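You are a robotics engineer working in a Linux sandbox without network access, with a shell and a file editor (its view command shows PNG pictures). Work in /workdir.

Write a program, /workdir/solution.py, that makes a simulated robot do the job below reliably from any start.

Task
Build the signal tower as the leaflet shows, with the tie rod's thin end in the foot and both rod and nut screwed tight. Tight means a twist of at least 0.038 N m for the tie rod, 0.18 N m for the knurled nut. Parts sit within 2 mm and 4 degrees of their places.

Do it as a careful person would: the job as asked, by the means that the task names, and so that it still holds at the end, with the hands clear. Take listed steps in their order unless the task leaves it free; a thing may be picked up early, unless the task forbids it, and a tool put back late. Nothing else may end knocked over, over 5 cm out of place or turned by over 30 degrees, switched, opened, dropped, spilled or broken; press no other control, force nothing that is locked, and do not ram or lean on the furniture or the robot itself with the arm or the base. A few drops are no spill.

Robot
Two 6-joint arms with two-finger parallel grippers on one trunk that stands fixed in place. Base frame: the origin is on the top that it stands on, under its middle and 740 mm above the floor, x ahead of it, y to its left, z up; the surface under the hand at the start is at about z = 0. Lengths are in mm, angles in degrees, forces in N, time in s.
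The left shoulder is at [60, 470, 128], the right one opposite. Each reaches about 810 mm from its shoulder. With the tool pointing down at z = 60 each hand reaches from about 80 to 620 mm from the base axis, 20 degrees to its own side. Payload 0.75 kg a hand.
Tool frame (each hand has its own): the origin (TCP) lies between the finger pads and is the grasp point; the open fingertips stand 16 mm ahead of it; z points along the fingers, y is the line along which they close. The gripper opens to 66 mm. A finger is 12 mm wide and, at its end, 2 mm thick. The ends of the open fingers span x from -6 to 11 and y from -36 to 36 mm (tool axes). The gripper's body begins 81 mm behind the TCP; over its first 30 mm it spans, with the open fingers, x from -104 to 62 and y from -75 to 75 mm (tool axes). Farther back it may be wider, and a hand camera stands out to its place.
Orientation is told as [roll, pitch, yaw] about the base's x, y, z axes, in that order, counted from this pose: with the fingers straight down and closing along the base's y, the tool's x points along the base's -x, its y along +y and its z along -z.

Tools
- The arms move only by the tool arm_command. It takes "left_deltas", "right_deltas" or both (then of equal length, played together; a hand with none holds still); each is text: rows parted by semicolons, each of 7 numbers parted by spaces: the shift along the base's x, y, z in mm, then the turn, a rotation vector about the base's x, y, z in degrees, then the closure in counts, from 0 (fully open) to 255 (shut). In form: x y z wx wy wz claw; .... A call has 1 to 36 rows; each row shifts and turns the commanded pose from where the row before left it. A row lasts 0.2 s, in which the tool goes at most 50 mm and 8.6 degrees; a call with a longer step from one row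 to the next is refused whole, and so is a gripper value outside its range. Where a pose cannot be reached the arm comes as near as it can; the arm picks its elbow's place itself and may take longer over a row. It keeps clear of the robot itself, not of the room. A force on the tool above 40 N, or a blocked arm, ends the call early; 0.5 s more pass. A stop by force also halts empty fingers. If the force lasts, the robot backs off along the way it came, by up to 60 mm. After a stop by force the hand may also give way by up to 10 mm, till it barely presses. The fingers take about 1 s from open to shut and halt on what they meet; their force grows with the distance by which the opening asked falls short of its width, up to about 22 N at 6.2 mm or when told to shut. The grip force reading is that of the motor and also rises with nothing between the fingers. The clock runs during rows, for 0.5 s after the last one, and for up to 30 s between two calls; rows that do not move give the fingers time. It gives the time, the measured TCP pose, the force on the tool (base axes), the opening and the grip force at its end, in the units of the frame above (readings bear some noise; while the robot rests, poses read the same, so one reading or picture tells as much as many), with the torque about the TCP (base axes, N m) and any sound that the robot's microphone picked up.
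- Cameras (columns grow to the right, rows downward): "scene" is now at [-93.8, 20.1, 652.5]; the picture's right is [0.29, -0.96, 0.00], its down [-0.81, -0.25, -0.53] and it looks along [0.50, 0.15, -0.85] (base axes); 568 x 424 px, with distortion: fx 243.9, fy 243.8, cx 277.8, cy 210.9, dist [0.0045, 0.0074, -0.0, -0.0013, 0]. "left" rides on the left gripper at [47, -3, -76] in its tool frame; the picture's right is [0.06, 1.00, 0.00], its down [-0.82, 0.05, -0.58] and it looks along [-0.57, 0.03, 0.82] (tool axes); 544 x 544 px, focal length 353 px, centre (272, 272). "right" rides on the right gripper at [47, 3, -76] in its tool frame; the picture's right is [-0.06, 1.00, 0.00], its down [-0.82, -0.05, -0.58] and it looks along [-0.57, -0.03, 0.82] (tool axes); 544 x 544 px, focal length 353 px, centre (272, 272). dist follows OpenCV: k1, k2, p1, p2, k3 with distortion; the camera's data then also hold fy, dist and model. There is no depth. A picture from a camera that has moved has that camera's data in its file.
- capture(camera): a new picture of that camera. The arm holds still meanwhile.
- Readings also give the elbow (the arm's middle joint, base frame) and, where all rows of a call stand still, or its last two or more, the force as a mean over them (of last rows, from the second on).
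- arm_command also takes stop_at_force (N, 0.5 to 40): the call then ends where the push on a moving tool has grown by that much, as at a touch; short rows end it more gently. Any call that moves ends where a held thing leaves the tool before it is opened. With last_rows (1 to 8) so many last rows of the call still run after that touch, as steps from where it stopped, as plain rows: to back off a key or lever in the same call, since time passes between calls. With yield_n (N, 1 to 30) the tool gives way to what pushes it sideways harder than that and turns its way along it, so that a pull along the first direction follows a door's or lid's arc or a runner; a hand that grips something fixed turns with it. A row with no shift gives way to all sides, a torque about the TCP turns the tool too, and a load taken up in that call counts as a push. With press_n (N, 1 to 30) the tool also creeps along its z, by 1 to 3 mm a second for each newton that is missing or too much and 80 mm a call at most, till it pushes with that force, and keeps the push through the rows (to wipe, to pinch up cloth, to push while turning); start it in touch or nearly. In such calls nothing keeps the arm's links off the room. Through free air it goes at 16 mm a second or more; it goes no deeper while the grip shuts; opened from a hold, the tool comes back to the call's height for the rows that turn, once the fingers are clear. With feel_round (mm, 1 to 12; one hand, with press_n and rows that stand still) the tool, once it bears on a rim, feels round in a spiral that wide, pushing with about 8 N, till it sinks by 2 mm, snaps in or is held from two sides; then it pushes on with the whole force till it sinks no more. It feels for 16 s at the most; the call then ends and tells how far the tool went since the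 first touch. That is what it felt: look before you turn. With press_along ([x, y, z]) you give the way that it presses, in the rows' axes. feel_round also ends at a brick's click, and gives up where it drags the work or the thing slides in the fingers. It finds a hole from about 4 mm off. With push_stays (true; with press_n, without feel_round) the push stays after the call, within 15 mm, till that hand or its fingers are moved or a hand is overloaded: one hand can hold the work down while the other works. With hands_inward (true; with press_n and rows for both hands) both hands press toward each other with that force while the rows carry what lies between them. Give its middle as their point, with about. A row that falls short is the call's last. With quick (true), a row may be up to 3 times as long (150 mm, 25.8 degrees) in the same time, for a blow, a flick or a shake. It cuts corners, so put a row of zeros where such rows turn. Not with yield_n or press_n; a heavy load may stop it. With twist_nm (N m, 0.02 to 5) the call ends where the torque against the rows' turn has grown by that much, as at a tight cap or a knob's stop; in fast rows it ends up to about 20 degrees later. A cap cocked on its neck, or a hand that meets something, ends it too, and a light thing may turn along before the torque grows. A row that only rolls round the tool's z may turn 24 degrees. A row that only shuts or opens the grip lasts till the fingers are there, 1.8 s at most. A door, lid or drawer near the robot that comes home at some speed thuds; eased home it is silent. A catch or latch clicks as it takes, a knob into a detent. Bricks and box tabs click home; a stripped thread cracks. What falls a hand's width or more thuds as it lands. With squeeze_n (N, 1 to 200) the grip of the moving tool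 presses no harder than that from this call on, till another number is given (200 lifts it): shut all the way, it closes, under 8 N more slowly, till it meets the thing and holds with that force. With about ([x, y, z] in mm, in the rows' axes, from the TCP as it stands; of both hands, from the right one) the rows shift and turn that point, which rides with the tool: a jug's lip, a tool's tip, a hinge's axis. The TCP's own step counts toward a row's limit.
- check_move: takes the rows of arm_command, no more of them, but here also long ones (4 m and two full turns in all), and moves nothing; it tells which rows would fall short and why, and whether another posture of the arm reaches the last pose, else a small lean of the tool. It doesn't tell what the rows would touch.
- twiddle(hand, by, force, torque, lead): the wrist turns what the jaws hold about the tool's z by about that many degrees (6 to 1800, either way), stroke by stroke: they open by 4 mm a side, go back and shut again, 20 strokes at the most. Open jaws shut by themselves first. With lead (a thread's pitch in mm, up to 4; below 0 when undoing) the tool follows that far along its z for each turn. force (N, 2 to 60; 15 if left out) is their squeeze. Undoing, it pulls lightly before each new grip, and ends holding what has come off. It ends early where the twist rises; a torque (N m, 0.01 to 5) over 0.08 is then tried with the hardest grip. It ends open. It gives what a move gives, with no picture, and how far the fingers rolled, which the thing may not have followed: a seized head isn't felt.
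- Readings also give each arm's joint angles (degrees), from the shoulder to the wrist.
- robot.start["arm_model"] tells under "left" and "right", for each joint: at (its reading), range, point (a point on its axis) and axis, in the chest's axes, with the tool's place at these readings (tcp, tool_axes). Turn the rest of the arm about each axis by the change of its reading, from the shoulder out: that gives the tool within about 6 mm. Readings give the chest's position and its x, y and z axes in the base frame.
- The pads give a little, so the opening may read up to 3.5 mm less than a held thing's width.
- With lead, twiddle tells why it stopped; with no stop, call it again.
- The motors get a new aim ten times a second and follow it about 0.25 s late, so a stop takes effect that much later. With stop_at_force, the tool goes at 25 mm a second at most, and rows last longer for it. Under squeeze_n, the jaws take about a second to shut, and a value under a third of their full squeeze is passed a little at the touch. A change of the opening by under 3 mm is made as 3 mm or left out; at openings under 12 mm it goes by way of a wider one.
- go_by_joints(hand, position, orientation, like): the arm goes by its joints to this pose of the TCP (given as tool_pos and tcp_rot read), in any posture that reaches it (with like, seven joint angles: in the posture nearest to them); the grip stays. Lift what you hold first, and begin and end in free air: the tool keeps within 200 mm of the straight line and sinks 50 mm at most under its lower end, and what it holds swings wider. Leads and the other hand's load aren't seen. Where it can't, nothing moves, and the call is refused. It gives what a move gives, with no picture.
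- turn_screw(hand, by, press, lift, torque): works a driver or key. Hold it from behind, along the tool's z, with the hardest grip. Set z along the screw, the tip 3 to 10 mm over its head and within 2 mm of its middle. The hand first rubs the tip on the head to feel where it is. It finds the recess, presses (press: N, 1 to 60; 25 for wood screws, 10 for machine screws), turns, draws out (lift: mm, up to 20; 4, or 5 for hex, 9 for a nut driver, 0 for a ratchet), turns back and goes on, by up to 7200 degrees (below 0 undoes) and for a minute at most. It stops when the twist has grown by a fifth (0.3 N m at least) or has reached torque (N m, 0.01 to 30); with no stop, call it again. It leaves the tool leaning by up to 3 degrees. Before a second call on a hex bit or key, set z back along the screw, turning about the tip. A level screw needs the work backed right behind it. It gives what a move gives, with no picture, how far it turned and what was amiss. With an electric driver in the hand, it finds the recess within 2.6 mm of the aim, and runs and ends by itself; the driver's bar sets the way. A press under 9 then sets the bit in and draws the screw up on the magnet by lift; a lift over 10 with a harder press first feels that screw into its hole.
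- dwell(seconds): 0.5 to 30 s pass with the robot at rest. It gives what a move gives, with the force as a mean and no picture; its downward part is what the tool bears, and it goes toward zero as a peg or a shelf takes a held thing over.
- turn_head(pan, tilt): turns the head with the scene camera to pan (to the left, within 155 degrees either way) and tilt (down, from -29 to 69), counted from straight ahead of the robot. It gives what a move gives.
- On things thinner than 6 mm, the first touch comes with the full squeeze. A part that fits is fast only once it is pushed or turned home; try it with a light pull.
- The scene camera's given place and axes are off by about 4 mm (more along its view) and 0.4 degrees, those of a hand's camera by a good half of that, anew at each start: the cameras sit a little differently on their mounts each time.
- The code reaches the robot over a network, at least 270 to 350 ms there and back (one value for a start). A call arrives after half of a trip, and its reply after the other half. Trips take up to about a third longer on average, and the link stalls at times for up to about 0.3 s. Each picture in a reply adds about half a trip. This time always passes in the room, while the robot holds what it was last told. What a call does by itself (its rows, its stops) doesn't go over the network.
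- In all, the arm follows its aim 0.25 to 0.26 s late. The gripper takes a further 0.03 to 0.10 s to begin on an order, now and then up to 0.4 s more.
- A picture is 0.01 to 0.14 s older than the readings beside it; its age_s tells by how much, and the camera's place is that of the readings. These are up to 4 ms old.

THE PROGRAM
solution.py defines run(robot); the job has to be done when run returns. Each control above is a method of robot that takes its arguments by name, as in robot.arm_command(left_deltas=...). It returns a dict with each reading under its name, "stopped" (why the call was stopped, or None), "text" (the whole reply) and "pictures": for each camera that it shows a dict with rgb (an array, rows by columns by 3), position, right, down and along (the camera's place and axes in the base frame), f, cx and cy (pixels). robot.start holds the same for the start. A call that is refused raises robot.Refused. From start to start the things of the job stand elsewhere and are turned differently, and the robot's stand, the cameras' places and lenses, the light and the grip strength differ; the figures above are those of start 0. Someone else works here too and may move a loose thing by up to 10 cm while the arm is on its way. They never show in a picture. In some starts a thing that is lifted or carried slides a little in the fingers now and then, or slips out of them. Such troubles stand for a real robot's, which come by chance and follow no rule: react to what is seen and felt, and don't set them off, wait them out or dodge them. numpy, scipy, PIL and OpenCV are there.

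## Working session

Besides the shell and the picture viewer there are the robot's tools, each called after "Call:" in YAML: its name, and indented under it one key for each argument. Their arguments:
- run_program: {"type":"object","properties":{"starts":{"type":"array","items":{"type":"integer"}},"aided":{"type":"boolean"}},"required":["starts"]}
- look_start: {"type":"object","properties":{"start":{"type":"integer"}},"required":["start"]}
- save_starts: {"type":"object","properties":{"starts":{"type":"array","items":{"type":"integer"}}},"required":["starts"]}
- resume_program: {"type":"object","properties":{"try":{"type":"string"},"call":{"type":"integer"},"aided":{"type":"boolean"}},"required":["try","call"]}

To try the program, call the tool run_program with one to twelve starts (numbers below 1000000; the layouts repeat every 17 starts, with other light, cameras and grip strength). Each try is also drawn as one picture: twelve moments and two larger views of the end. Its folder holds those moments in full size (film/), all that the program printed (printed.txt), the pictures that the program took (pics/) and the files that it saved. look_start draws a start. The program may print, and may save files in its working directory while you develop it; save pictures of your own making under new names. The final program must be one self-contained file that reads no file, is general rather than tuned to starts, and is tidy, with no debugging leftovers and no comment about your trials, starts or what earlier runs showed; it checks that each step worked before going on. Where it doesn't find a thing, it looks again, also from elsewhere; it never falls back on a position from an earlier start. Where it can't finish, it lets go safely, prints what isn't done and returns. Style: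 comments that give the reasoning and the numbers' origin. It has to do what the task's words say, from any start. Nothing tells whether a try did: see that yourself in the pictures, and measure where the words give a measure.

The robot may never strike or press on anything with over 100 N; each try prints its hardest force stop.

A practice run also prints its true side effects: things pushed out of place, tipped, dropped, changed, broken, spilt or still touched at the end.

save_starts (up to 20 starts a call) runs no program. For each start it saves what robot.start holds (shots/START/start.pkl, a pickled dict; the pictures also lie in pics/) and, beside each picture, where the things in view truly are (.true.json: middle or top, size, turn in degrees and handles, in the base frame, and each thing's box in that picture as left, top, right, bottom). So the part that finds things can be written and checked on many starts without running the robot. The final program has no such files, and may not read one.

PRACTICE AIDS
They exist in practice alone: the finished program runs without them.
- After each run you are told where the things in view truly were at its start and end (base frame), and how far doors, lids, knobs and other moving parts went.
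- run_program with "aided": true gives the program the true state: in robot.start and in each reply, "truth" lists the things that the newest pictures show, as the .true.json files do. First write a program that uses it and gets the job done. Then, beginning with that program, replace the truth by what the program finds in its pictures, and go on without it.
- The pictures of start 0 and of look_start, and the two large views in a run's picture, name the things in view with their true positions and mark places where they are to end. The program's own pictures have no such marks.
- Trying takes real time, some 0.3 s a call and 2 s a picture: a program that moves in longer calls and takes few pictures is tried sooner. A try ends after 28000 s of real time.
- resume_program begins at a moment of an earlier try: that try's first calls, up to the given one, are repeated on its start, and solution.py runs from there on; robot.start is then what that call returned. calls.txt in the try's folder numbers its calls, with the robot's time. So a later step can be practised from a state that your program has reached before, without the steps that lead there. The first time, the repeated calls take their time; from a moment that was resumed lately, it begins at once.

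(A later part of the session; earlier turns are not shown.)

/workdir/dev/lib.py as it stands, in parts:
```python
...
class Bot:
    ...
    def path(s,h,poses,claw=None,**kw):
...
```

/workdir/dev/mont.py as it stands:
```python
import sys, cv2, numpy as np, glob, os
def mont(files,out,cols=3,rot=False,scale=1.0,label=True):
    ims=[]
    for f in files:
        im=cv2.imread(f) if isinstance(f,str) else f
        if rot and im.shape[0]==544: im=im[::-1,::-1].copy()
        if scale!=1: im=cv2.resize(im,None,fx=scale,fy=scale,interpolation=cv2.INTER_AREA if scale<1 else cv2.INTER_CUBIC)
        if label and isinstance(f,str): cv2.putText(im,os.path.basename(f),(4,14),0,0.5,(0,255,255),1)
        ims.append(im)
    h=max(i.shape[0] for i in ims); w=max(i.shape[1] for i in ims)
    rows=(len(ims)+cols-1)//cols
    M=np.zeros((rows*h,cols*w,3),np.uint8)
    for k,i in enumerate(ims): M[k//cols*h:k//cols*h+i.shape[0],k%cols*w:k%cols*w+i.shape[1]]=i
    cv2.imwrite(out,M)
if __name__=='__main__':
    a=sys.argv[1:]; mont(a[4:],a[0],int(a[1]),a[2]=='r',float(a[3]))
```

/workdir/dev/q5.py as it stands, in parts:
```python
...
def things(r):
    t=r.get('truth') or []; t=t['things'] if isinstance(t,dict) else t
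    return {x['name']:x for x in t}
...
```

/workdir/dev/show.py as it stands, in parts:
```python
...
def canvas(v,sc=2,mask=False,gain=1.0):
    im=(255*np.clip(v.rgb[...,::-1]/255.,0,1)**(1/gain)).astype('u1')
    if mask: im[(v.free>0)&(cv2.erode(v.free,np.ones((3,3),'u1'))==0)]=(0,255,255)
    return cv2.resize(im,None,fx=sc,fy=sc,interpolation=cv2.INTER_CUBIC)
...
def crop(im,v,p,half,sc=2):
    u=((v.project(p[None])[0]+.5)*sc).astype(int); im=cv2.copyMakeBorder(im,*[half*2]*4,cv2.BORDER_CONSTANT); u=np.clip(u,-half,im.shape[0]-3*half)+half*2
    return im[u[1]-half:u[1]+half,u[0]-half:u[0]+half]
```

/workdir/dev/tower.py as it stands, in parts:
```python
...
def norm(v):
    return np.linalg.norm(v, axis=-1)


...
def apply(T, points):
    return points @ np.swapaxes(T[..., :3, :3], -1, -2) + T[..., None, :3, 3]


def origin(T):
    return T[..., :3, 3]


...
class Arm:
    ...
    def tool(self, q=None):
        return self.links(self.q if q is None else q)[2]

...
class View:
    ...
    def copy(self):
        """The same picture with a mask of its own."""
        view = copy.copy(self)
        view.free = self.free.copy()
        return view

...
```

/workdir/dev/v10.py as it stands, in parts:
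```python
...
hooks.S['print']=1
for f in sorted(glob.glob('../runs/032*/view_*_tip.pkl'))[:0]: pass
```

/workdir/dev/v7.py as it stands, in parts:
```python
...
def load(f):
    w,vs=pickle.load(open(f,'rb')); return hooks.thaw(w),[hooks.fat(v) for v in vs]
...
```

```bash
cd /workdir; cat dev/go.py dev/faults.py dev/faults.json dev/ed.py dev/audit.py dev/v7.py; ls runs | tail -20
```

```text
import os
os.environ['OMP_NUM_THREADS']='1'; os.environ['OPENBLAS_NUM_THREADS']='1'
from harness import *
import hooks, tower, faults
faults.install()
def run(robot):
    robot=Proxy(robot); hooks.S['robot']=robot; t0=time.process_time()
    try:
        if robot.start['time_s']>0:
            w=hooks.thaw(pickle.load(open(open('/workdir/dev/resume.txt').read().strip(),'rb'))); w.robot=robot; w.__dict__.setdefault("twists",{}); hooks.S['n']=w.call; w.read(robot.start)
        else:
            w=tower.Job(robot); w.persist(w.prepare); hooks.mark(w,'prepared')
        try: w.build()
        except faults.Stop: print('STOP',w.built,w.reply['time_s']); return
        except (tower.Failed,robot.Refused) as e: print('GIVING UP',e); hooks.trace(traceback.format_exc())
        w.withdraw(); print('END',len(w.done),{k:round(float(v),3) for k,v in w.twists.items()},w.reply['time_s'],'cpu',round(time.process_time()-t0))
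    except Exception as e:
        print('FAILED',repr(e)); hooks.trace(traceback.format_exc())
    finally: robot.save()
import os,re,json,numpy as np, tower as t
from tower import *
from hooks import trace
class Stop(Exception): pass
def install():
    try: plan=json.load(open('/workdir/dev/faults.json')).get(re.search(r'start(\d+)',os.getcwd())[1],[])
    except Exception: plan=[]
    rng=np.random.default_rng(int(re.search(r'start(\d+)',os.getcwd())[1]))
    def due(when,name):
        for f in plan:
            if f[:2]==[when,name]: plan.remove(f); trace('#### FAULT',f); return f[2:] or [None]
    def drop(w,arm):
        load=arm.load; arm.load=None; w.grip(arm,min(66,2*load.shape.radius+20)); w.read(w.robot.dwell(seconds=1)); arm.load=load; w.grip(arm,0); print('fault: did not drop')
    J=t.Job; take,fit,insert,thread,planf,screw=J.take,J.fit,J.insert_rod,J.thread,J.plan_fitting,J.screw
    def take2(w,arm,name,path):
        take(w,arm,name,path)
        if f:=due('lift',name):
            a=rng.uniform(0,6.28); w.straight(arm,shift(np.array([np.cos(a),np.sin(a),0])*(f[0] or 0))@arm.tool()); drop(w,arm)
        if f:=due('carry',name):
            h=w.plan_fitting(arm,name,arm.load.pose); q=arm.joints(holding_at(arm,w.tower,h,fitting_way(name)[0]))
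            route=find_route(arm.q,q,lambda qs:w.clearance(arm,qs,above=45),w.rng); qs=np.vstack([joint_line(a,b,1.0) for a,b in zip([arm.q]+route,route)])
            w.travel(arm,qs[int(len(qs)*f[0])]); drop(w,arm)
        if f:=due('swing',name):
            arm.load=Part(arm.load.shape,shift([f[1],0,f[2]])@turn(1,f[0])@arm.load.pose)
        if f:=due('tower',name):
            a=rng.uniform(0,6.28); w.set_tower(origin(w.tower)+np.array([np.cos(a),np.sin(a),0])*f[0])
    def insert2(w,arm,heading):
        if due('over','rod'): drop(w,arm)
        insert(w,arm,heading)
    def thread2(w,arm,name,heading):
        if due('over',name): drop(w,arm)
        if f:=due('top',name):
            w.straight(arm,holding_at(arm,w.tower,heading,np.array([f[0],0,ROD_TOP+5]))); drop(w,arm)
        thread(w,arm,name,heading)
    def screw2(w,name):
        if f:=due('screw',name):
            a=rng.uniform(0,6.28); w.set_tower(origin(w.tower)+np.array([np.cos(a),np.sin(a),0])*f[0])
        if due('stop_screw',name): raise Stop
        screw(w,name)
    def fit2(w,name):
        fit(w,name)
        if due('stop',name): raise Stop
    J.take,J.fit,J.insert_rod,J.thread,J.screw=take2,fit2,insert2,thread2,screw2
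{"60": [["lift", "rod", 0], ["stop_screw", "rod"]], "61": [["lift", "rod", 30], ["stop_screw", "rod"]], "62": [["lift", "rod", 50], ["stop_screw", "rod"]], "64": [["carry", "rod", 0.3], ["stop_screw", "rod"]], "66": [["carry", "rod", 0.6], ["stop_screw", "rod"]], "67": [["over", "rod"], ["stop_screw", "rod"]], "68": [["swing", "rod", 12, 4, 0], ["stop_screw", "rod"]], "69": [["tower", "rod", 80], ["stop_screw", "rod"]]}def sub(f,*pairs):
    f='/workdir/src/'+f; s=open(f).read()
    for a,b in zip(pairs[::2],pairs[1::2]):
        assert s.count(a)==1,(f,a,s.count(a)); s=s.replace(a,b)
    open(f,'w').write(s)
def block(f,start,end,new):
    f='/workdir/src/'+f; s=open(f).read(); assert s.count(start)==1,(f,start); i=s.index(start); j=s.index(end,i) if end else len(s)
    open(f,'w').write(s[:i]+new+s[j:])
from q5 import *
import glob,re
ZS={'buzzer':74,'white':100,'blue':127,'green':154,'orange':181,'red':208,'cover':228,'rod':150,'nut':246}
def short(m): return next((k for k in ('buzzer','white','blue','green','orange','cover','rod','nut','foot','red') if k in m.split() ),None)
for run in sorted(sum((glob.glob('runs/'+a+'*') for a in sys.argv[1:]),[])):
    try: log=pickle.load(open(run+'/log.pkl','rb'))
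    except Exception: print(run,'no log'); continue
    tot={'rod':0,'nut':0}; last={}; grip=0; moves=[]; pos={}
    for k,(n,kw,r) in enumerate(log):
        if 'left_tool_pos' not in r: continue
        grip=max(grip,r['left_gripper_force'],r['right_gripper_force']); T={short(m):x for m,x in things(r).items()}
        for m,x in T.items():
            if m is None: continue
            c=np.array(x['centre'])
            if m in pos and norm(c-pos[m])>6 and c[2]<45 and pos[m][2]<45 and min(norm(c-r[a+'_tool_pos']) for a in ('left','right'))>45: moves.append((k,m,round(norm(c-pos[m]))))
            pos[m]=c
        for m,base,z in (('rod','foot',140),('nut','rod',240)):
            if m in T and base in T and z<T[m]['centre'][2]<z+18 and T[m]['tilt']<3 and norm(np.array(T[m]['centre'][:2])-T[base]['centre'][:2])<3:
                y=T[m]['yaw']-T[base]['yaw']
                if m in last: d=(last[m]-y+30)%360-30; tot[m]+=d
                last[m]=y
    tr=open(run+'/trace.txt').read()
    print(run[5:],'grip',round(grip),{k:round(v) for k,v in tot.items()},'moved',moves[:4],'foot',T['foot']['yaw'] if 'foot' in T else None,[ (a,b,int(np.mean(np.array(c.split(),int)[-(8 if a else 4):])),len(c.split())) for a,b,c in re.findall(r'tighten( slip| drop)? \w+ (\S+) \[([^\]]*)\]',tr)])
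from replay import *
import glob
def load(f):
    w,vs=pickle.load(open(f,'rb')); return hooks.thaw(w),[hooks.fat(v) for v in vs]
if __name__=='__main__':
  ims=[]
  for f in sys.argv[1:]:
    w,(v,)=load(f); arm=[a for a in w.arms if a.load][0]
    im=canvas(v,2,gain=1.3)
    held=w.see_load(arm,v); v.hide(arm.load.shape.hull(arm.tool(v.q)@held,1)); T=w.see_tower(v)
    dots(im,v,ROD.edges(T@shift(Z*SEATS['rod']),v,8)[0],(0,255,0)); dots(im,v,arm.load.shape.edges(arm.tool(v.q)@held,v,10)[0],(0,0,255))
    ims.append(cv2.resize(im,(760,760),interpolation=cv2.INTER_AREA))
  cv2.imwrite('/tmp/m.png',np.hstack(ims))
041_start311
041_start53
041_start55
041_start57
041_start63
041_start65
041_start727
041_start831
042_start29
042_start311
042_start34
042_start39
043_start60
043_start61
043_start62
043_start64
043_start66
043_start67
043_start68
043_start69
```

```bash
cd /workdir; cat runs/043_start61/printed.txt | head -40; echo; cat runs/043_start61/trace.txt | cut -c1-220 | tail -120; ls runs/043_start61 runs/043_start61/pics | head -120
```

```text
Trying again: the part slipped out of the fingers.
STOP ['rod'] 370.0

[28 44] tower 0.9 [-0.8  3.1  0.2] [ 0.  -0.1]
[68 115] found red [-196.   207.5   15.7] 0
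[68 115] found orange [ 78.9 313.3  24.7] 0
[68 115] found green [-156.4  116.1   22. ] 16
[68 115] found blue [ 54.  -94.9  25.9] 0
[68 115] found nut [  24.  -351.3    7.3] 180
[68 115] found buzzer [-154.8 -240.6   21.6] 17
[68 115] found white [113.4   8.9  27. ] 0
[68 115] found cover [-135.4 -123.4   18.3] 0
[68 115] found rod [ 106.5 -178.3   25. ] 90
[68 115] ==== CHECKPOINT prepared
[73 134] confirm rod 0.56 [0.1 0.  0. ] True
[73 134] found rod [ 106.6 -178.3   25. ] 90
[75 138]    settle [-0.9 -0.2  1. ]
[76 140] take rod [ 0.1 -0.6  0.8] 6.8 [ 38.9  11.7 120.8  40.4  37.8 -80.2]
[77 142] #### FAULT ['lift', 'rod', 30]
[81 149] Traceback (most recent call last):
  File "/workdir/dev/faults.py", line 13, in drop
    load=arm.load; arm.load=None; w.grip(arm,min(66,2*load.shape.radius+20)); w.read(w.robot.dwell(seconds=1)); arm.load=load; w.grip(arm,0); print('fault: did not drop')
                                                                                                                               ~~~~~~^^^^^^^
  File "/workdir/dev/tower.py", line 1154, in grip
    self.send(arm, [arm.resting(arm.q)], claw_for(gap))
    ~~~~~~~~~^^^^^^^^^^^^^^^^^^^^^^^^^^^^^^^^^^^^^^^^^^
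  File "/workdir/dev/tower.py", line 1072, in send
    raise Slipped("the part slipped out of the fingers")
tower.Slipped: the part slipped out of the fingers

[87 160] found blue [ 53.9 -95.3  26.1] 1
[87 160] found nut [  24.4 -351.8    7.4] 178
[87 160] found buzzer [-155.2 -241.    20.5] 17
[87 160] found white [113.6   8.6  27.5] 0
[87 160] found rod [  83.6 -158.6   13. ] 90
[91 169] found rod [  83.5 -158.    13. ] 90
[95 177] found rod [  83.6 -158.6   13. ] 90
[99 188] found cover [-134.8 -123.6   18.9] 0
[99 188] found rod [  83.3 -158.1   13. ] 90
[103 196] found rod [  83.  -157.6   13. ] 90
[107 201] found rod [  83.2 -158.4   13. ] 90
[111 207] found rod [  83.2 -158.1   13. ] 90
[115 212] found rod [  83.6 -158.6   13. ] 90
[119 218] found rod [  83.4 -158.1   13. ] 90
[123 223] found rod [  83.7 -158.5   13. ] 90
[127 228] found rod [  83.9 -158.5   13. ] 90
[131 234] found rod [  83.4 -157.9   13. ] 90
[135 239] found rod [  83.2 -157.9   13. ] 90
[139 244] found rod [  83.3 -158.3   13. ] 90
[143 250] found rod [  83.  -158.4   13. ] 90
[148 262] confirm rod 0.68 [ 0.4  0.  -0. ] True
[148 262] found rod [  83.3 -158.4   13. ] 90
[164 290] found red [-195.9  207.4   15.5] 0
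[164 290] found orange [ 78.7 313.2  26.8] 2
[164 290] found green [-156.6  116.5   21.3] 17
[171 306] confirm rod 0.67 [-0.1 -0.   0. ] True
[171 306] found rod [  83.2 -158.4   13. ] 90
[173 311]    settle [-0.1  0.5  1.5]
[174 312]    settle [ 0.3  0.2 -0. ]
[175 314] take rod [-0.4 -1.  -0.2] 6.8 [ 54.3  19.2 103.7   0.2  58.1 145.5]
[185 334] tower 0.81 [0.2 0.2 0.3] [0.1 0. ]
[185 334]   rod 0.84 0.87 [-1.3  0.4 -2.  -0.   0.3  0. ] -6.4 tip [ 0.1  1.  26.3]
[186 336]    settle [-0.4 -0.4 -6.2]
[187 338]    settle [-0.8 -0.2 -1.5]
[188 339]    settle [-0.5  1.4  2.8]
[189 340]    settle [1.  1.  1.2]
[190 341]    settle [ 1.   0.  -0.1]
[191 343]    settle [-1.   0.4 -0.7]
[192 344]    settle [ 0.5 -1.1 -2. ]
[193 345]    settle [-1.8 -0.1 -0.3]
[198 350] tower 0.79 [0.3 0.  0.4] [0.1 0. ]
[198 350]   rod 0.87 0.88 [-0.3  0.5  0.2  0.1  0.1 -0. ] 0.0 tip [-1.4  0.   2.7]
[198 350]    settle [ 1.4 -0.   1.3]
[199 352]    settle [-0.6  0.3  0.7]
[200 354]    settle [-0.   0.9  0.7]
[201 355]    settle [ 1.5 -0.1 -0.8]
[202 356]    settle [-0.2 -0.2 -1.4]
[206 360] tower 0.79 [-0.3  0.1  0.2] [ 0.1 -0. ]
[206 360]   rod 0.88 0.89 [ 0.1 -0.4  0.1 -0.  -0.   0. ] 0.1 tip [ 0.6 -0.   6.4]
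[211 366] tower 0.8 [ 0.1 -0.2  0.3] [0.1 0. ]
[211 366]   rod 0.84 0.84 [ 0.   0.2  0.2  0.  -0.  -0. ] -0.0 tip [ 1.  -0.1 -4.6]
[213 370] #### FAULT ['stop_screw', 'rod']
runs/043_start61:
calls.txt
film
film.png
log.pkl
pics
printed.txt
solution.py
state_prepared.pkl
trace.txt
view_0185_tip.pkl
view_0198_tip.pkl
view_0206_tip.pkl
view_0211_tip.pkl

runs/043_start61/pics:
000_left.json
000_left.png
000_right.json
000_right.png
000_scene.json
000_scene.png
010_scene.json
010_scene.png
015_left.json
015_left.png
020_left.json
020_left.png
025_left.json
025_left.png
030_left.json
030_left.png
035_left.json
035_left.png
040_left.json
040_left.png
045_left.json
045_left.png
053_right.json
053_right.png
058_right.json
058_right.png
063_right.json
063_right.png
068_right.json
068_right.png
073_right.json
073_right.png
078_right.json
078_right.png
083_right.json
083_right.png
092_right.json
092_right.png
110_right.json
110_right.png
115_right.json
115_right.png
120_right.json
120_right.png
125_right.json
125_right.png
129_right.json
129_right.png
134_right.json
134_right.png
138_right.json
138_right.png
143_right.json
143_right.png
147_right.json
147_right.png
152_right.json
152_right.png
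156_right.json
156_right.png
161_right.json
161_right.png
165_right.json
165_right.png
170_right.json
170_right.png
174_right.json
174_right.png
180_right.json
180_right.png
185_right.json
185_right.png
190_right.json
190_right.png
197_left.json
197_left.png
206_right.json
206_right.png
219_left.json
219_left.png
221_right.json
221_right.png
233_left.json
233_left.png
235_right.json
235_right.png
241_left.json
241_left.png
244_right.json
244_right.png
247_left.json
247_left.png
249_right.json
249_right.png
```

```bash
cd /workdir; cat dev/q7.py dev/q5.py dev/hooks.py dev/harness.py dev/replay.py dev/q9.py
```

```text
from q5 import *
run,a,b=sys.argv[1],int(sys.argv[2]),int(sys.argv[3]); names=sys.argv[4:]
log=pickle.load(open(run+'/log.pkl','rb'))
for k in range(a,b+1):
    n,kw,r=log[k]
    if 'left_tool_pos' not in r: continue
    s='left' if 'left_deltas' in kw or kw.get('hand')=='left' else 'right'; T=things(r); rows=kw.get(s+'_deltas','').split(';')
    print(k,n[:3],s[0],len(rows),rows[-1][-3:],r[s+'_tool_pos'],np.delete(r[s+'_joint angles'],2).tolist(),'F',r[s+'_wrist_force'],r[s+'_finger_gap'],'STOP' if r['stopped'] else '',*[f"{[int(v) for v in x['centre']]}t{x.get('tilt')}" for q in names for m,x in T.items() if q in m])
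from replay import *
def things(r):
    t=r.get('truth') or []; t=t['things'] if isinstance(t,dict) else t
    return {x['name']:x for x in t}
if __name__=='__main__':
  for run in sys.argv[1:]:
    log=pickle.load(open(run+'/log.pkl','rb')); print(run)
    ks=[k for k,l in enumerate(log) if 'twist_nm' in l[1]]
    for k in ks:
        n,kw,r=log[k]; a='left' if 'left_deltas' in kw else 'right'; T=things(r); T0=things(log[k-1][2])
        print(k,kw['twist_nm'],'wrist',round(abs(r[a+'_joint angles'][-1]-log[k-1][2][a+'_joint angles'][-1])),'M',log[k-1][2][a+'_moment'][2],r[a+'_moment'][2],bool(r['stopped']),*[f"{m[-4:]} {T0[m].get('yaw')}>{T[m].get('yaw')} z{T[m]['centre'][2]}" for m in ('tie rod','knurled nut','tower foot') if m in T and m in T0])
  print(T['tie rod'])
import pickle, copy, numpy as np, os
np.set_printoptions(precision=1,suppress=True,linewidth=200)
S=dict(robot=None,file=None,n=0)
def trace(*a):
    r=S['robot']
    if r is None: 
        if S.get('print'): print(*a)
        return
    if S['file'] is None: S['file']=open('trace.txt','w',buffering=1)
    t=[l[2]['time_s'] for l in r.log[-4:] if 'time_s' in l[2]]
    print(f"[{r.n+S['n']} {t[-1] if t else 0:.0f}]",*a,file=S['file'])
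def slim(v):
    if v is None: return None
    v=copy.copy(v); v.image=None; v.__dict__.pop('edge_maps',None); v.__dict__.pop('hsv',None); return v
def fat(v):
    import cv2
    if v is not None and 'rgb' in v.__dict__: v.raw=v.__dict__.pop('rgb'); v.cast=np.ones(3,'f4')
    if v is not None and v.image is None: v.image=cv2.GaussianBlur(np.sqrt(v.rgb/255),(0,0),0.8)
    return v
def frozen(w,light=False):
    u=copy.copy(w); u.robot=None; u.seen_in={} if light else {k:slim(v) for k,v in w.seen_in.items()}; u.open_views={} if light else {k:slim(v) for k,v in w.open_views.items()}; u.reply={k:v for k,v in w.reply.items() if k!='pictures'}; return u
def thaw(w):
    import tower as t
    for v in [*w.seen_in.values(),*w.open_views.values()]: fat(v)
    w.parts={n:t.Part(t.SHAPES[n],p.pose) for n,p in w.parts.items()}
    for a in w.arms:
        if a.load: a.load=t.Part(t.SHAPES[[n for n in t.SHAPES if n not in w.built][0]],a.load.pose)
    return w
def keep(w,views,name):
    r=S['robot']
    if r is not None: pickle.dump((frozen(w,True),[slim(v) for v in views]),open(f"view_{r.n+S['n']:04d}_{name}.pkl",'wb'))
def mark(w,name):
    r=S['robot']
    if r is None: return
    u=frozen(w); u.call=r.n+S['n']; pickle.dump(u,open(f'state_{name}.pkl','wb')); trace('==== CHECKPOINT',name)
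import pickle, sys, os, time, traceback, copy
sys.path.insert(0,'/workdir/dev')
import numpy as np
np.set_printoptions(precision=2,suppress=True,linewidth=200)
class Proxy:
    def __init__(s,robot):
        s._r=robot; s.start=robot.start; s.Refused=robot.Refused; s.n=0; s.log=[('start',{},s._slim(robot.start))]
    def _slim(s,r):
        r=dict(r)
        if r.get('pictures'): r['pictures']={k:{a:b for a,b in v.items() if a!='rgb'} for k,v in r['pictures'].items()}
        return r
    def __getattr__(s,name):
        if name.startswith('__'): raise AttributeError(name)
        def f(**kw):
            r=getattr(s._r,name)(**kw); s.n+=1; s.log.append((name,kw,s._slim(r))); return r
        return f
    def save(s): pickle.dump(s.log,open('log.pkl','wb'))
def truth(robot):
    t=robot.start['truth']; t=t['things'] if isinstance(t,dict) else t
    return {x['name']:x for x in t}
def checkpoint(w,name):
    r=w.robot; w.robot=None
    try: pickle.dump(w,open(f'state_{name}.pkl','wb'))
    finally: w.robot=r
    print('CHECKPOINT',name,'call',r.n,'t',w.reply['time_s'])
def restore(path,robot):
    w=pickle.load(open(path,'rb')); w.robot=robot; return w
def keep(w,view,name):
    v=copy.copy(view); v.image=None; v.rgb=np.clip(v.rgb.round(),0,255).astype('u1'); pickle.dump((v,[copy.deepcopy(a) for a in w.arms]),open(f'view_{name}.pkl','wb'))
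def reshape(w):
    import tower as t
    for n,(sh,P) in list(getattr(w,'parts',{}).items()):
        w.parts[n]=(t.ROD if 'rod' in n else t.NUT if 'nut' in n else t.COVER if 'cover' in n else t.BUZZER if 'buzz' in n else t.TIER,P)
    for a,(sh,I) in list(w.loads.items()):
        w.loads[a]=({204:t.ROD,16:t.NUT,19:t.COVER}.get(int(sh.height),t.TIER if len(sh.rings)==7 else t.BUZZER),I)
    return w
def say(w,arm,tag=''):
    from tower import origin
    r=w.reply; print(f"[{w.robot.n} t={r['time_s']}] {tag}",'tcp',origin(arm.tool()),'cmd-read',origin(arm.command)-np.array(r[arm.name+'_tool_pos']),'F',r[arm.name+'_wrist_force'],'M',r[arm.name+'_moment'],'gap',arm.gap,r['stopped'] or '')
def extra(r):
    return ' | '.join(l for l in r['text'].split('\n') if not any(l.startswith(k) for k in ('left_','right_','chest','head','time_s')))[:600]
from show import *
import hooks, json, tower, pic
class Fake:
    class Refused(Exception): pass
    def __init__(s): s.pic=None
    def capture(s,camera): return {'pictures':{camera:s.pic}}
def state(run,name):
    w=hooks.thaw(pickle.load(open(f'{run}/state_{name}.pkl','rb'))); w.robot=Fake(); return w
def picture(f):
    d=json.load(open(f[:-4]+'.json')); d['rgb']=cv2.imread(f)[...,::-1].copy(); return d
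_logs={}
def view_at(w,run,call):
    if run not in _logs: _logs[run]=(pickle.load(open(run+'/log.pkl','rb')),pic.picmap(run))
    log,m=_logs[run]; k=call
    while 'left_tool_pos' not in log[k][2]: k-=1
    w.read(log[k][2]); f=m[call]; w.robot.pic=picture(f)
    arm=w.arms['right' in os.path.basename(f)]
    return w.look(arm)
from q5 import *
import glob,re
from scipy.spatial.transform import Rotation as R
rows=[]
for run in sorted(sum((glob.glob('runs/'+a+'*') for a in sys.argv[1:]),[])):
    try: log=pickle.load(open(run+'/log.pkl','rb'))
    except Exception: continue
    L=open(run+'/trace.txt').read().split('\n'); name=None
    for i,l in enumerate(L):
        m=re.match(r'\[(\d+) \d+\] take (\w+)',l)
        if m: name=m[2]
        m=re.match(r'\[(\d+) \d+\] held (\S+) ',l)
        if m: hs=float(m[2])
        m=re.match(r'\[(\d+) \d+\] lower (233|236) \[([^\]]*)\] \[([^\]]*)\]',l)
        if m:
            k=int(m[1]); lag=np.array(m[3].split(),float); n,kw,r=log[k]; s='left' if 'left_deltas' in kw else 'right'
            Rm=R.from_euler('xyz',r[s+'_tcp_rot'],degrees=True).as_matrix()@np.diag([-1,1,-1]); back=-Rm[:,2]; back[2]=0; back/=np.linalg.norm(back); side=np.cross([0,0,1],back)
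            k0=int(re.match(r'\[(\d+)',L[i-1])[1]); move=np.array(r[s+'_tool_pos'])-log[k-1][2][s+'_tool_pos']
            T=things(r); p=[x for q,x in T.items() if name in q.split()]; rod=T.get('tie rod')
            d=np.array(p[0]['centre'])-rod['centre'] if p and rod else np.full(3,np.nan)
            ok=lag[2]<(3.5 if name=='nut' else 5.5)
            rows.append((run[5:],name,s[0],ok,hs,lag@back,lag@side,lag[2],move@back,move@side,k-1-k0,d@back,d@side,p[0].get('tilt') if p else -1,np.degrees(np.arccos(-Rm[2,2]))))
for r in rows:
    if not r[3]: print(*[round(x,1) if isinstance(x,float) else x for x in r])
for grp in (['buzzer','white','blue','green','orange','red'],['cover'],['nut']):
  for s in 'lr':
    A=np.array([r[4:] for r in rows if r[1] in grp and r[3] and r[2]==s],float)
    print(grp[0],s,len(A),'of',sum(r[1] in grp and r[2]==s for r in rows),'mean',np.nanmean(A,0).round(2),'sd',np.nanstd(A,0).round(2))
```

```bash
cd /workdir; python3 - <<'E'
import sys; sys.path.insert(0,'dev')
from q5 import *
log=pickle.load(open('runs/043_start61/log.pkl','rb'))
for k in list(range(80,88))+list(range(170,len(log))):
    n,kw,r=log[k]
    if 'left_tool_pos' not in r: continue
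    T=things(r)
    x=T.get('tie rod'); f=T.get('tower foot')
    print(k,n,r['right_tool_pos'],r['right_finger_gap'],r['right_wrist_force'],{a:b for a,b in (x or {}).items() if a not in('name','box','size')}, f and f['centre'])
E
```

```text
80 dwell [293.8, -143.0, 97.7] 27.8 [0.4, 0.5, -0.6] {'centre': [293.0, -137.0, 13.0], 'yaw': 0.0, 'tilt': 90, 'foot_top_z': [8.0, 18.0]} [165.0, 20.0, 36.0]
81 arm_command [293.8, -143.0, 97.8] 0.0 [-0.2, 0.9, -1.1] {'centre': [293.0, -137.0, 13.0], 'yaw': 0.0, 'tilt': 90, 'foot_top_z': [8.0, 18.0]} [165.0, 20.0, 36.0]
82 arm_command [293.8, -142.9, 97.9] 66.0 [0.6, 0.0, -0.1] {'centre': [293.0, -137.0, 13.0], 'yaw': 0.0, 'tilt': 90, 'foot_top_z': [8.0, 18.0]} [165.0, 20.0, 36.0]
83 go_by_joints [293.8, -142.9, 98.0] 66.0 [1.6, 0.7, 0.0] {'centre': [293.0, -137.0, 13.0], 'yaw': 0.0, 'tilt': 90, 'foot_top_z': [8.0, 18.0]} [165.0, 20.0, 36.0]
84 arm_command [233.7, -121.7, 256.1] 66.0 [0.9, 1.1, -1.6] {'centre': [293.0, -137.0, 13.0], 'yaw': 0.0, 'tilt': 90, 'foot_top_z': [8.0, 18.0]} [165.0, 20.0, 36.0]
85 go_by_joints [233.9, -121.9, 257.4] 66.0 [0.0, -0.1, -1.2] {'centre': [293.0, -137.0, 13.0], 'yaw': 0.0, 'tilt': 90, 'foot_top_z': [8.0, 18.0]} [165.0, 20.0, 36.0]
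86 dwell [234.0, -122.0, 257.4] 66.0 [-0.2, -0.8, -1.2] {'centre': [293.0, -137.0, 13.0], 'yaw': 0.0, 'tilt': 90, 'foot_top_z': [8.0, 18.0]} [165.0, 20.0, 36.0]
170 dwell [292.6, -143.8, 89.6] 30.0 [-1.5, -2.3, -1.8] {'centre': [293.0, -137.0, 13.0], 'yaw': 0.0, 'tilt': 90, 'foot_top_z': [8.0, 18.0]} [165.0, 20.0, 36.0]
172 arm_command [295.1, -143.3, 60.6] 30.0 [0.7, 1.2, 2.4] {'centre': [293.0, -137.0, 13.0], 'yaw': 0.0, 'tilt': 90, 'foot_top_z': [8.0, 18.0]} [165.0, 20.0, 36.0]
173 arm_command [294.6, -143.6, 27.5] 30.0 [0.1, -1.2, 0.7] {'centre': [293.0, -137.0, 13.0], 'yaw': 0.0, 'tilt': 90, 'foot_top_z': [8.0, 18.0]} [165.0, 20.0, 36.0]
174 arm_command [294.3, -143.4, 29.0] 30.0 [1.4, 2.7, -1.9] {'centre': [293.0, -137.0, 13.0], 'yaw': 0.0, 'tilt': 90, 'foot_top_z': [8.0, 18.0]} [165.0, 20.0, 36.0]
175 arm_command [295.0, -142.2, 29.1] 6.8 [2.1, 2.6, 0.3] {'centre': [294.0, -137.0, 13.0], 'yaw': 0.0, 'tilt': 90, 'foot_top_z': [8.0, 18.0]} [165.0, 20.0, 36.0]
176 arm_command [294.4, -143.9, 97.4] 6.8 [0.1, -0.4, -3.4] {'centre': [293.0, -139.0, 81.0], 'yaw': 0.0, 'tilt': 90, 'foot_top_z': [76.0, 86.0]} [165.0, 20.0, 36.0]
177 arm_command [222.8, -13.8, 356.1] 6.8 [3.6, 4.7, 0.1] {'centre': [216.0, 5.0, 349.0], 'yaw': 39.0, 'tilt': 147, 'foot_top_z': [261.0, 437.0]} [165.0, 20.0, 36.0]
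178 arm_command [175.2, 4.9, 198.5] 6.8 [-0.1, 0.5, 0.8] {'centre': [165.0, 21.0, 188.0], 'yaw': 36.0, 'tilt': 180, 'foot_top_z': [85.0, 290.0]} [165.0, 20.0, 36.0]
179 go_by_joints [175.0, 4.9, 197.3] 6.8 [0.3, 0.1, -2.0] {'centre': [165.0, 21.0, 186.0], 'yaw': 36.0, 'tilt': 180, 'foot_top_z': [84.0, 288.0]} [165.0, 20.0, 36.0]
180 arm_command [175.1, 4.9, 197.5] 6.8 [-0.2, 0.5, -1.8] {'centre': [165.0, 21.0, 187.0], 'yaw': 36.0, 'tilt': 180, 'foot_top_z': [84.0, 289.0]} [165.0, 20.0, 36.0]
181 go_by_joints [175.1, 4.9, 197.6] 6.8 [0.5, 0.6, -1.5] {'centre': [165.0, 21.0, 187.0], 'yaw': 36.0, 'tilt': 180, 'foot_top_z': [84.0, 289.0]} [165.0, 20.0, 36.0]
182 dwell [175.1, 4.8, 197.7] 6.8 [0.5, 1.2, -1.8] {'centre': [165.0, 21.0, 187.0], 'yaw': 36.0, 'tilt': 180, 'foot_top_z': [85.0, 289.0]} [165.0, 20.0, 36.0]
184 dwell [175.1, 4.8, 197.8] 6.8 [-0.5, 0.1, -1.8] {'centre': [165.0, 21.0, 187.0], 'yaw': 36.0, 'tilt': 180, 'foot_top_z': [85.0, 289.0]} [165.0, 20.0, 36.0]
186 arm_command [175.7, 4.3, 188.1] 6.8 [0.3, 0.8, 1.6] {'centre': [166.0, 20.0, 177.0], 'yaw': 36.0, 'tilt': 180, 'foot_top_z': [75.0, 280.0]} [165.0, 20.0, 36.0]
187 arm_command [176.4, 4.6, 183.4] 6.8 [0.9, 0.9, 0.8] {'centre': [166.0, 20.0, 172.0], 'yaw': 36.0, 'tilt': 180, 'foot_top_z': [70.0, 275.0]} [165.0, 20.0, 36.0]
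188 arm_command [176.3, 4.2, 179.3] 6.8 [-1.0, -0.4, 0.7] {'centre': [166.0, 20.0, 168.0], 'yaw': 36.0, 'tilt': 179, 'foot_top_z': [66.0, 270.0]} [165.0, 20.0, 36.0]
189 arm_command [175.0, 4.4, 180.8] 6.8 [-1.0, 0.2, -5.2] {'centre': [165.0, 20.0, 169.0], 'yaw': 36.0, 'tilt': 179, 'foot_top_z': [67.0, 272.0]} [165.0, 20.0, 36.0]
190 arm_command [175.1, 5.2, 182.1] 6.8 [-0.2, -1.4, -3.7] {'centre': [165.0, 21.0, 171.0], 'yaw': 36.0, 'tilt': 179, 'foot_top_z': [69.0, 273.0]} [165.0, 20.0, 36.0]
191 arm_command [176.9, 4.8, 182.7] 6.8 [0.6, 0.6, -3.4] {'centre': [167.0, 21.0, 171.0], 'yaw': 36.0, 'tilt': 179, 'foot_top_z': [69.0, 274.0]} [165.0, 20.0, 36.0]
192 arm_command [175.6, 5.8, 183.9] 6.8 [1.6, 0.7, -3.1] {'centre': [165.0, 22.0, 173.0], 'yaw': 36.0, 'tilt': 179, 'foot_top_z': [71.0, 275.0]} [165.0, 20.0, 36.0]
193 arm_command [177.2, 4.9, 182.3] 6.8 [-0.9, -0.2, -0.3] {'centre': [167.0, 21.0, 171.0], 'yaw': 36.0, 'tilt': 180, 'foot_top_z': [69.0, 273.0]} [165.0, 20.0, 36.0]
194 arm_command [175.1, 5.1, 181.3] 6.8 [0.4, 0.5, 1.3] {'centre': [165.0, 21.0, 170.0], 'yaw': 36.0, 'tilt': 179, 'foot_top_z': [68.0, 272.0]} [165.0, 20.0, 36.0]
195 dwell [174.9, 5.0, 181.0] 6.8 [0.9, 1.2, 1.3] {'centre': [165.0, 21.0, 170.0], 'yaw': 36.0, 'tilt': 179, 'foot_top_z': [68.0, 272.0]} [165.0, 20.0, 36.0]
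197 dwell [174.4, 4.8, 180.5] 6.8 [0.3, -0.5, -0.4] {'centre': [164.0, 21.0, 169.0], 'yaw': 36.0, 'tilt': 179, 'foot_top_z': [67.0, 272.0]} [165.0, 20.0, 36.0]
199 arm_command [176.4, 4.5, 181.1] 6.8 [1.4, 2.8, -2.7] {'centre': [166.0, 20.0, 170.0], 'yaw': 36.0, 'tilt': 179, 'foot_top_z': [68.0, 272.0]} [165.0, 20.0, 36.0]
200 arm_command [175.4, 4.0, 181.1] 6.8 [0.7, 1.4, -4.5] {'centre': [165.0, 20.0, 170.0], 'yaw': 36.0, 'tilt': 179, 'foot_top_z': [68.0, 272.0]} [165.0, 20.0, 36.0]
201 arm_command [174.1, 4.6, 182.6] 6.8 [1.3, 0.6, -3.3] {'centre': [164.0, 21.0, 172.0], 'yaw': 36.0, 'tilt': 179, 'foot_top_z': [69.0, 274.0]} [165.0, 20.0, 36.0]
202 arm_command [175.7, 4.5, 183.2] 6.8 [1.0, 1.4, -2.7] {'centre': [165.0, 20.0, 172.0], 'yaw': 36.0, 'tilt': 180, 'foot_top_z': [70.0, 274.0]} [165.0, 20.0, 36.0]
203 dwell [175.8, 4.5, 183.6] 6.8 [-0.1, 1.1, -3.0] {'centre': [166.0, 20.0, 172.0], 'yaw': 36.0, 'tilt': 180, 'foot_top_z': [70.0, 275.0]} [165.0, 20.0, 36.0]
205 dwell [176.0, 4.3, 184.0] 6.8 [0.6, 0.9, -2.6] {'centre': [166.0, 20.0, 173.0], 'yaw': 36.0, 'tilt': 180, 'foot_top_z': [71.0, 275.0]} [165.0, 20.0, 36.0]
207 arm_command [176.6, 4.3, 174.0] 6.8 [0.6, 0.3, 1.6] {'centre': [166.0, 20.0, 163.0], 'yaw': 36.0, 'tilt': 180, 'foot_top_z': [61.0, 265.0]} [165.0, 20.0, 36.0]
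208 dwell [176.6, 4.2, 173.7] 6.8 [-0.4, 0.5, 1.1] {'centre': [166.0, 20.0, 163.0], 'yaw': 36.0, 'tilt': 180, 'foot_top_z': [60.0, 265.0]} [165.0, 20.0, 36.0]
210 dwell [176.9, 4.2, 172.9] 6.8 [-0.3, -1.0, 0.3] {'centre': [167.0, 20.0, 162.0], 'yaw': 36.0, 'tilt': 180, 'foot_top_z': [60.0, 264.0]} [165.0, 20.0, 36.0]
212 arm_command [178.0, 4.5, 173.1] 29.8 [1.3, 0.2, -1.4] {'centre': [176.0, 24.0, 157.0], 'yaw': 34.0, 'tilt': 173, 'foot_top_z': [55.0, 259.0]} [165.0, 20.0, 36.0]
213 arm_command [199.2, -46.2, 176.8] 29.8 [2.4, 3.8, -3.3] {'centre': [228.0, 8.0, 134.0], 'yaw': 42.0, 'tilt': 140, 'foot_top_z': [52.0, 216.0]} [165.0, 20.0, 36.0]
```

```bash
cd /workdir; cat dev/show.py dev/pic.py; python3 - <<'E'
import cv2,numpy as np
ims=[cv2.imread(f'/workdir/runs/043_start61/pics/{n}.png') for n in ('197_left','206_right','241_left','247_left','249_right','233_left')]
cv2.imwrite('/tmp/m.png',np.vstack([np.hstack(ims[:3]),np.hstack(ims[3:])]))
E
```

```text
from harness import *
from tower import *
from mont import mont
def getview(path):
    v,arms=pickle.load(open(path,'rb')); v.rgb=v.rgb.astype('f4'); v.image=cv2.GaussianBlur(np.sqrt(v.rgb/255),(0,0),0.8); return v,arms
def canvas(v,sc=2,mask=False,gain=1.0):
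    im=(255*np.clip(v.rgb[...,::-1]/255.,0,1)**(1/gain)).astype('u1')
    if mask: im[(v.free>0)&(cv2.erode(v.free,np.ones((3,3),'u1'))==0)]=(0,255,255)
    return cv2.resize(im,None,fx=sc,fy=sc,interpolation=cv2.INTER_CUBIC)
def dots(im,v,P,col=(0,255,0),sc=2,r=1):
    for u in v.project(P):
        if u[0]>-1e3 and abs(u).max()<5000: cv2.circle(im,tuple(((u+.5)*sc-.5).round().astype(int)),r,col,-1)
    return im
def crop(im,v,p,half,sc=2):
    u=((v.project(p[None])[0]+.5)*sc).astype(int); im=cv2.copyMakeBorder(im,*[half*2]*4,cv2.BORDER_CONSTANT); u=np.clip(u,-half,im.shape[0]-3*half)+half*2
    return im[u[1]-half:u[1]+half,u[0]-half:u[0]+half]
import sys, glob, os
sys.path.insert(0,'/workdir/dev')
from mont import mont
def picmap(run):
    caps=[int(l.split()[0]) for l in open(run+'/calls.txt') if 'capture' in l]
    L=[f for f in sorted(glob.glob(run+'/pics/*.png'),key=lambda f:int(os.path.basename(f).split('_')[0])) if not os.path.basename(f).startswith('000')]
    return dict(zip(caps[-len(L):] if len(caps)>len(L) else caps,L))
if __name__=='__main__':
    m=picmap(sys.argv[1]); mont([m[int(c)] for c in sys.argv[4:]],'/tmp/m.png',int(sys.argv[2]),True,float(sys.argv[3]))
```

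View /tmp/m.png

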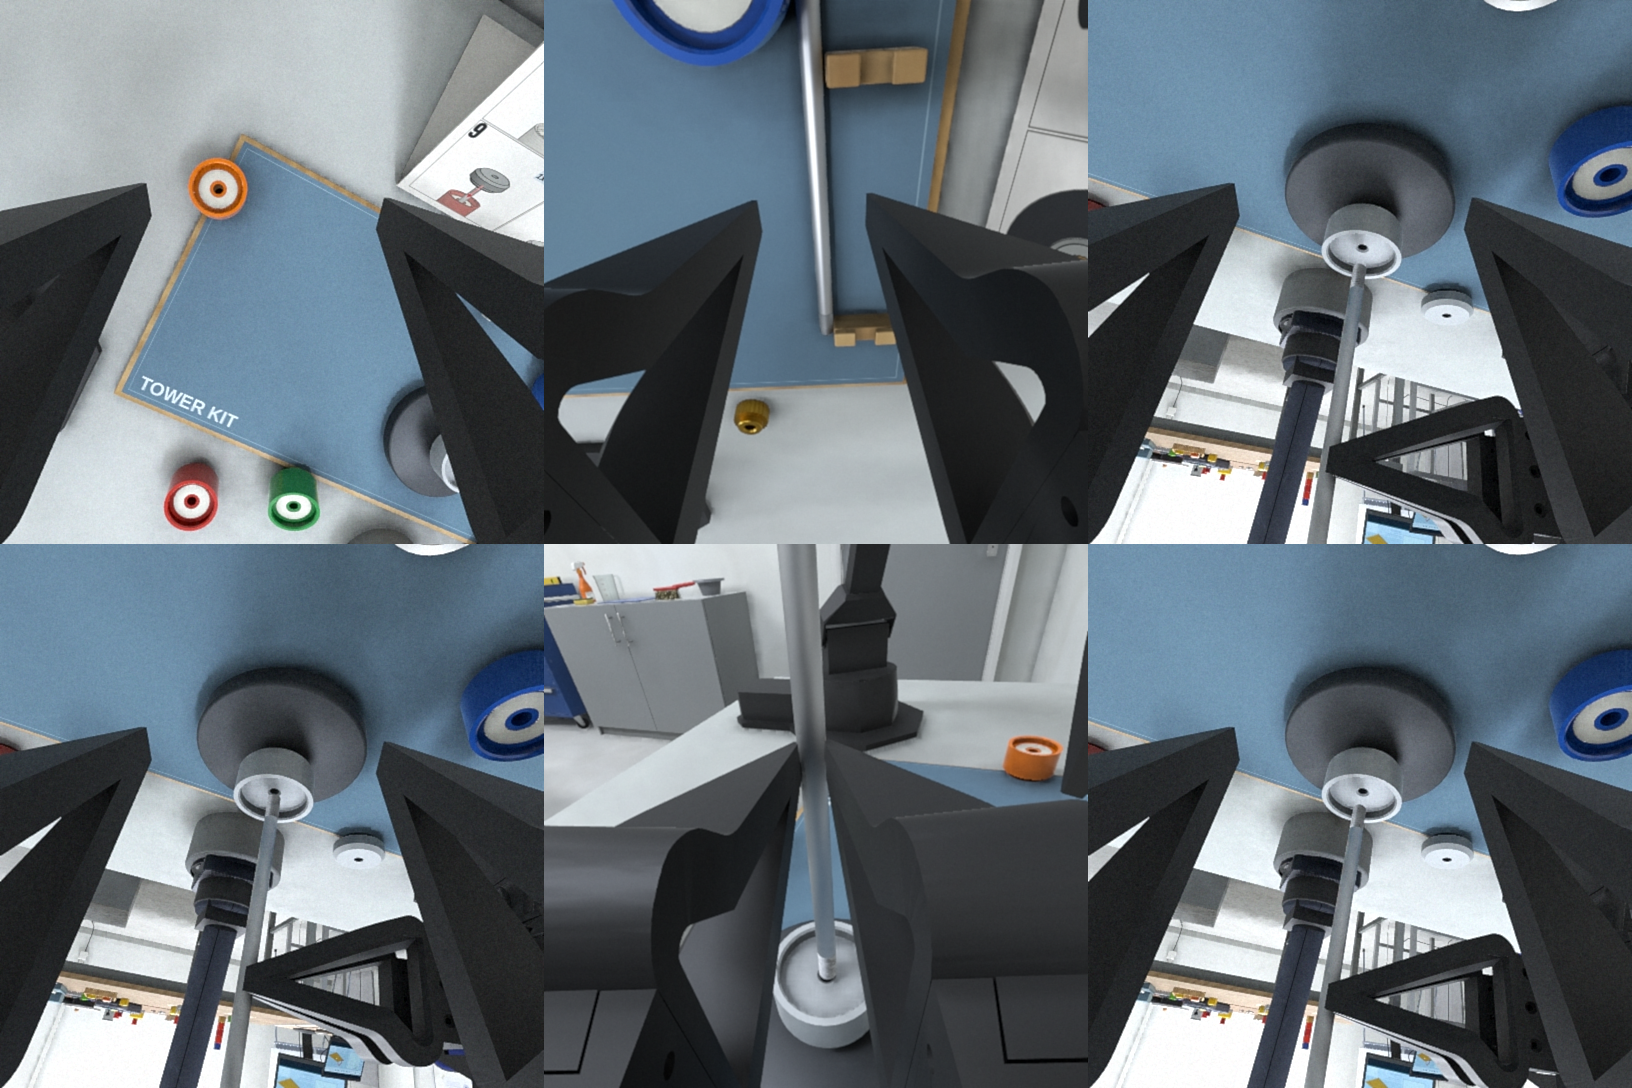

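```bash
cd /workdir; ls runs/*/view_*_tip.pkl | wc -l; cat > dev/w1.py <<'E'
from v7 import *
import glob
runs=sorted({os.path.dirname(f) for f in glob.glob('runs/04[0-3]*/view_*_tip.pkl')})
ims=[]
for run in runs[-16:]:
    f=sorted(glob.glob(run+'/view_*_tip.pkl'))[0]
    w,vs=load(f); arm=[a for a in w.arms if a.load][0]
    P=arm.tool(vs[1].q)@arm.load.pose
    row=[]
    for v in vs:
        im=canvas(v,4,gain=1.2); row.append(crop(im,v,apply(P,Z[None]*8)[0],100,4).copy())
        cv2.putText(row[-1],run[5:]+' %d'%norm(origin(P)-origin(v.pose)),(2,12),0,0.45,(0,255,255))
    ims.append(np.hstack(row))
while len(ims)%4: ims.append(ims[0]*0)
cv2.imwrite('/tmp/m.png',np.vstack([np.hstack(ims[i:i+4]) for i in range(0,len(ims),4)]))
E
python3 dev/w1.py
```

```text
177
```

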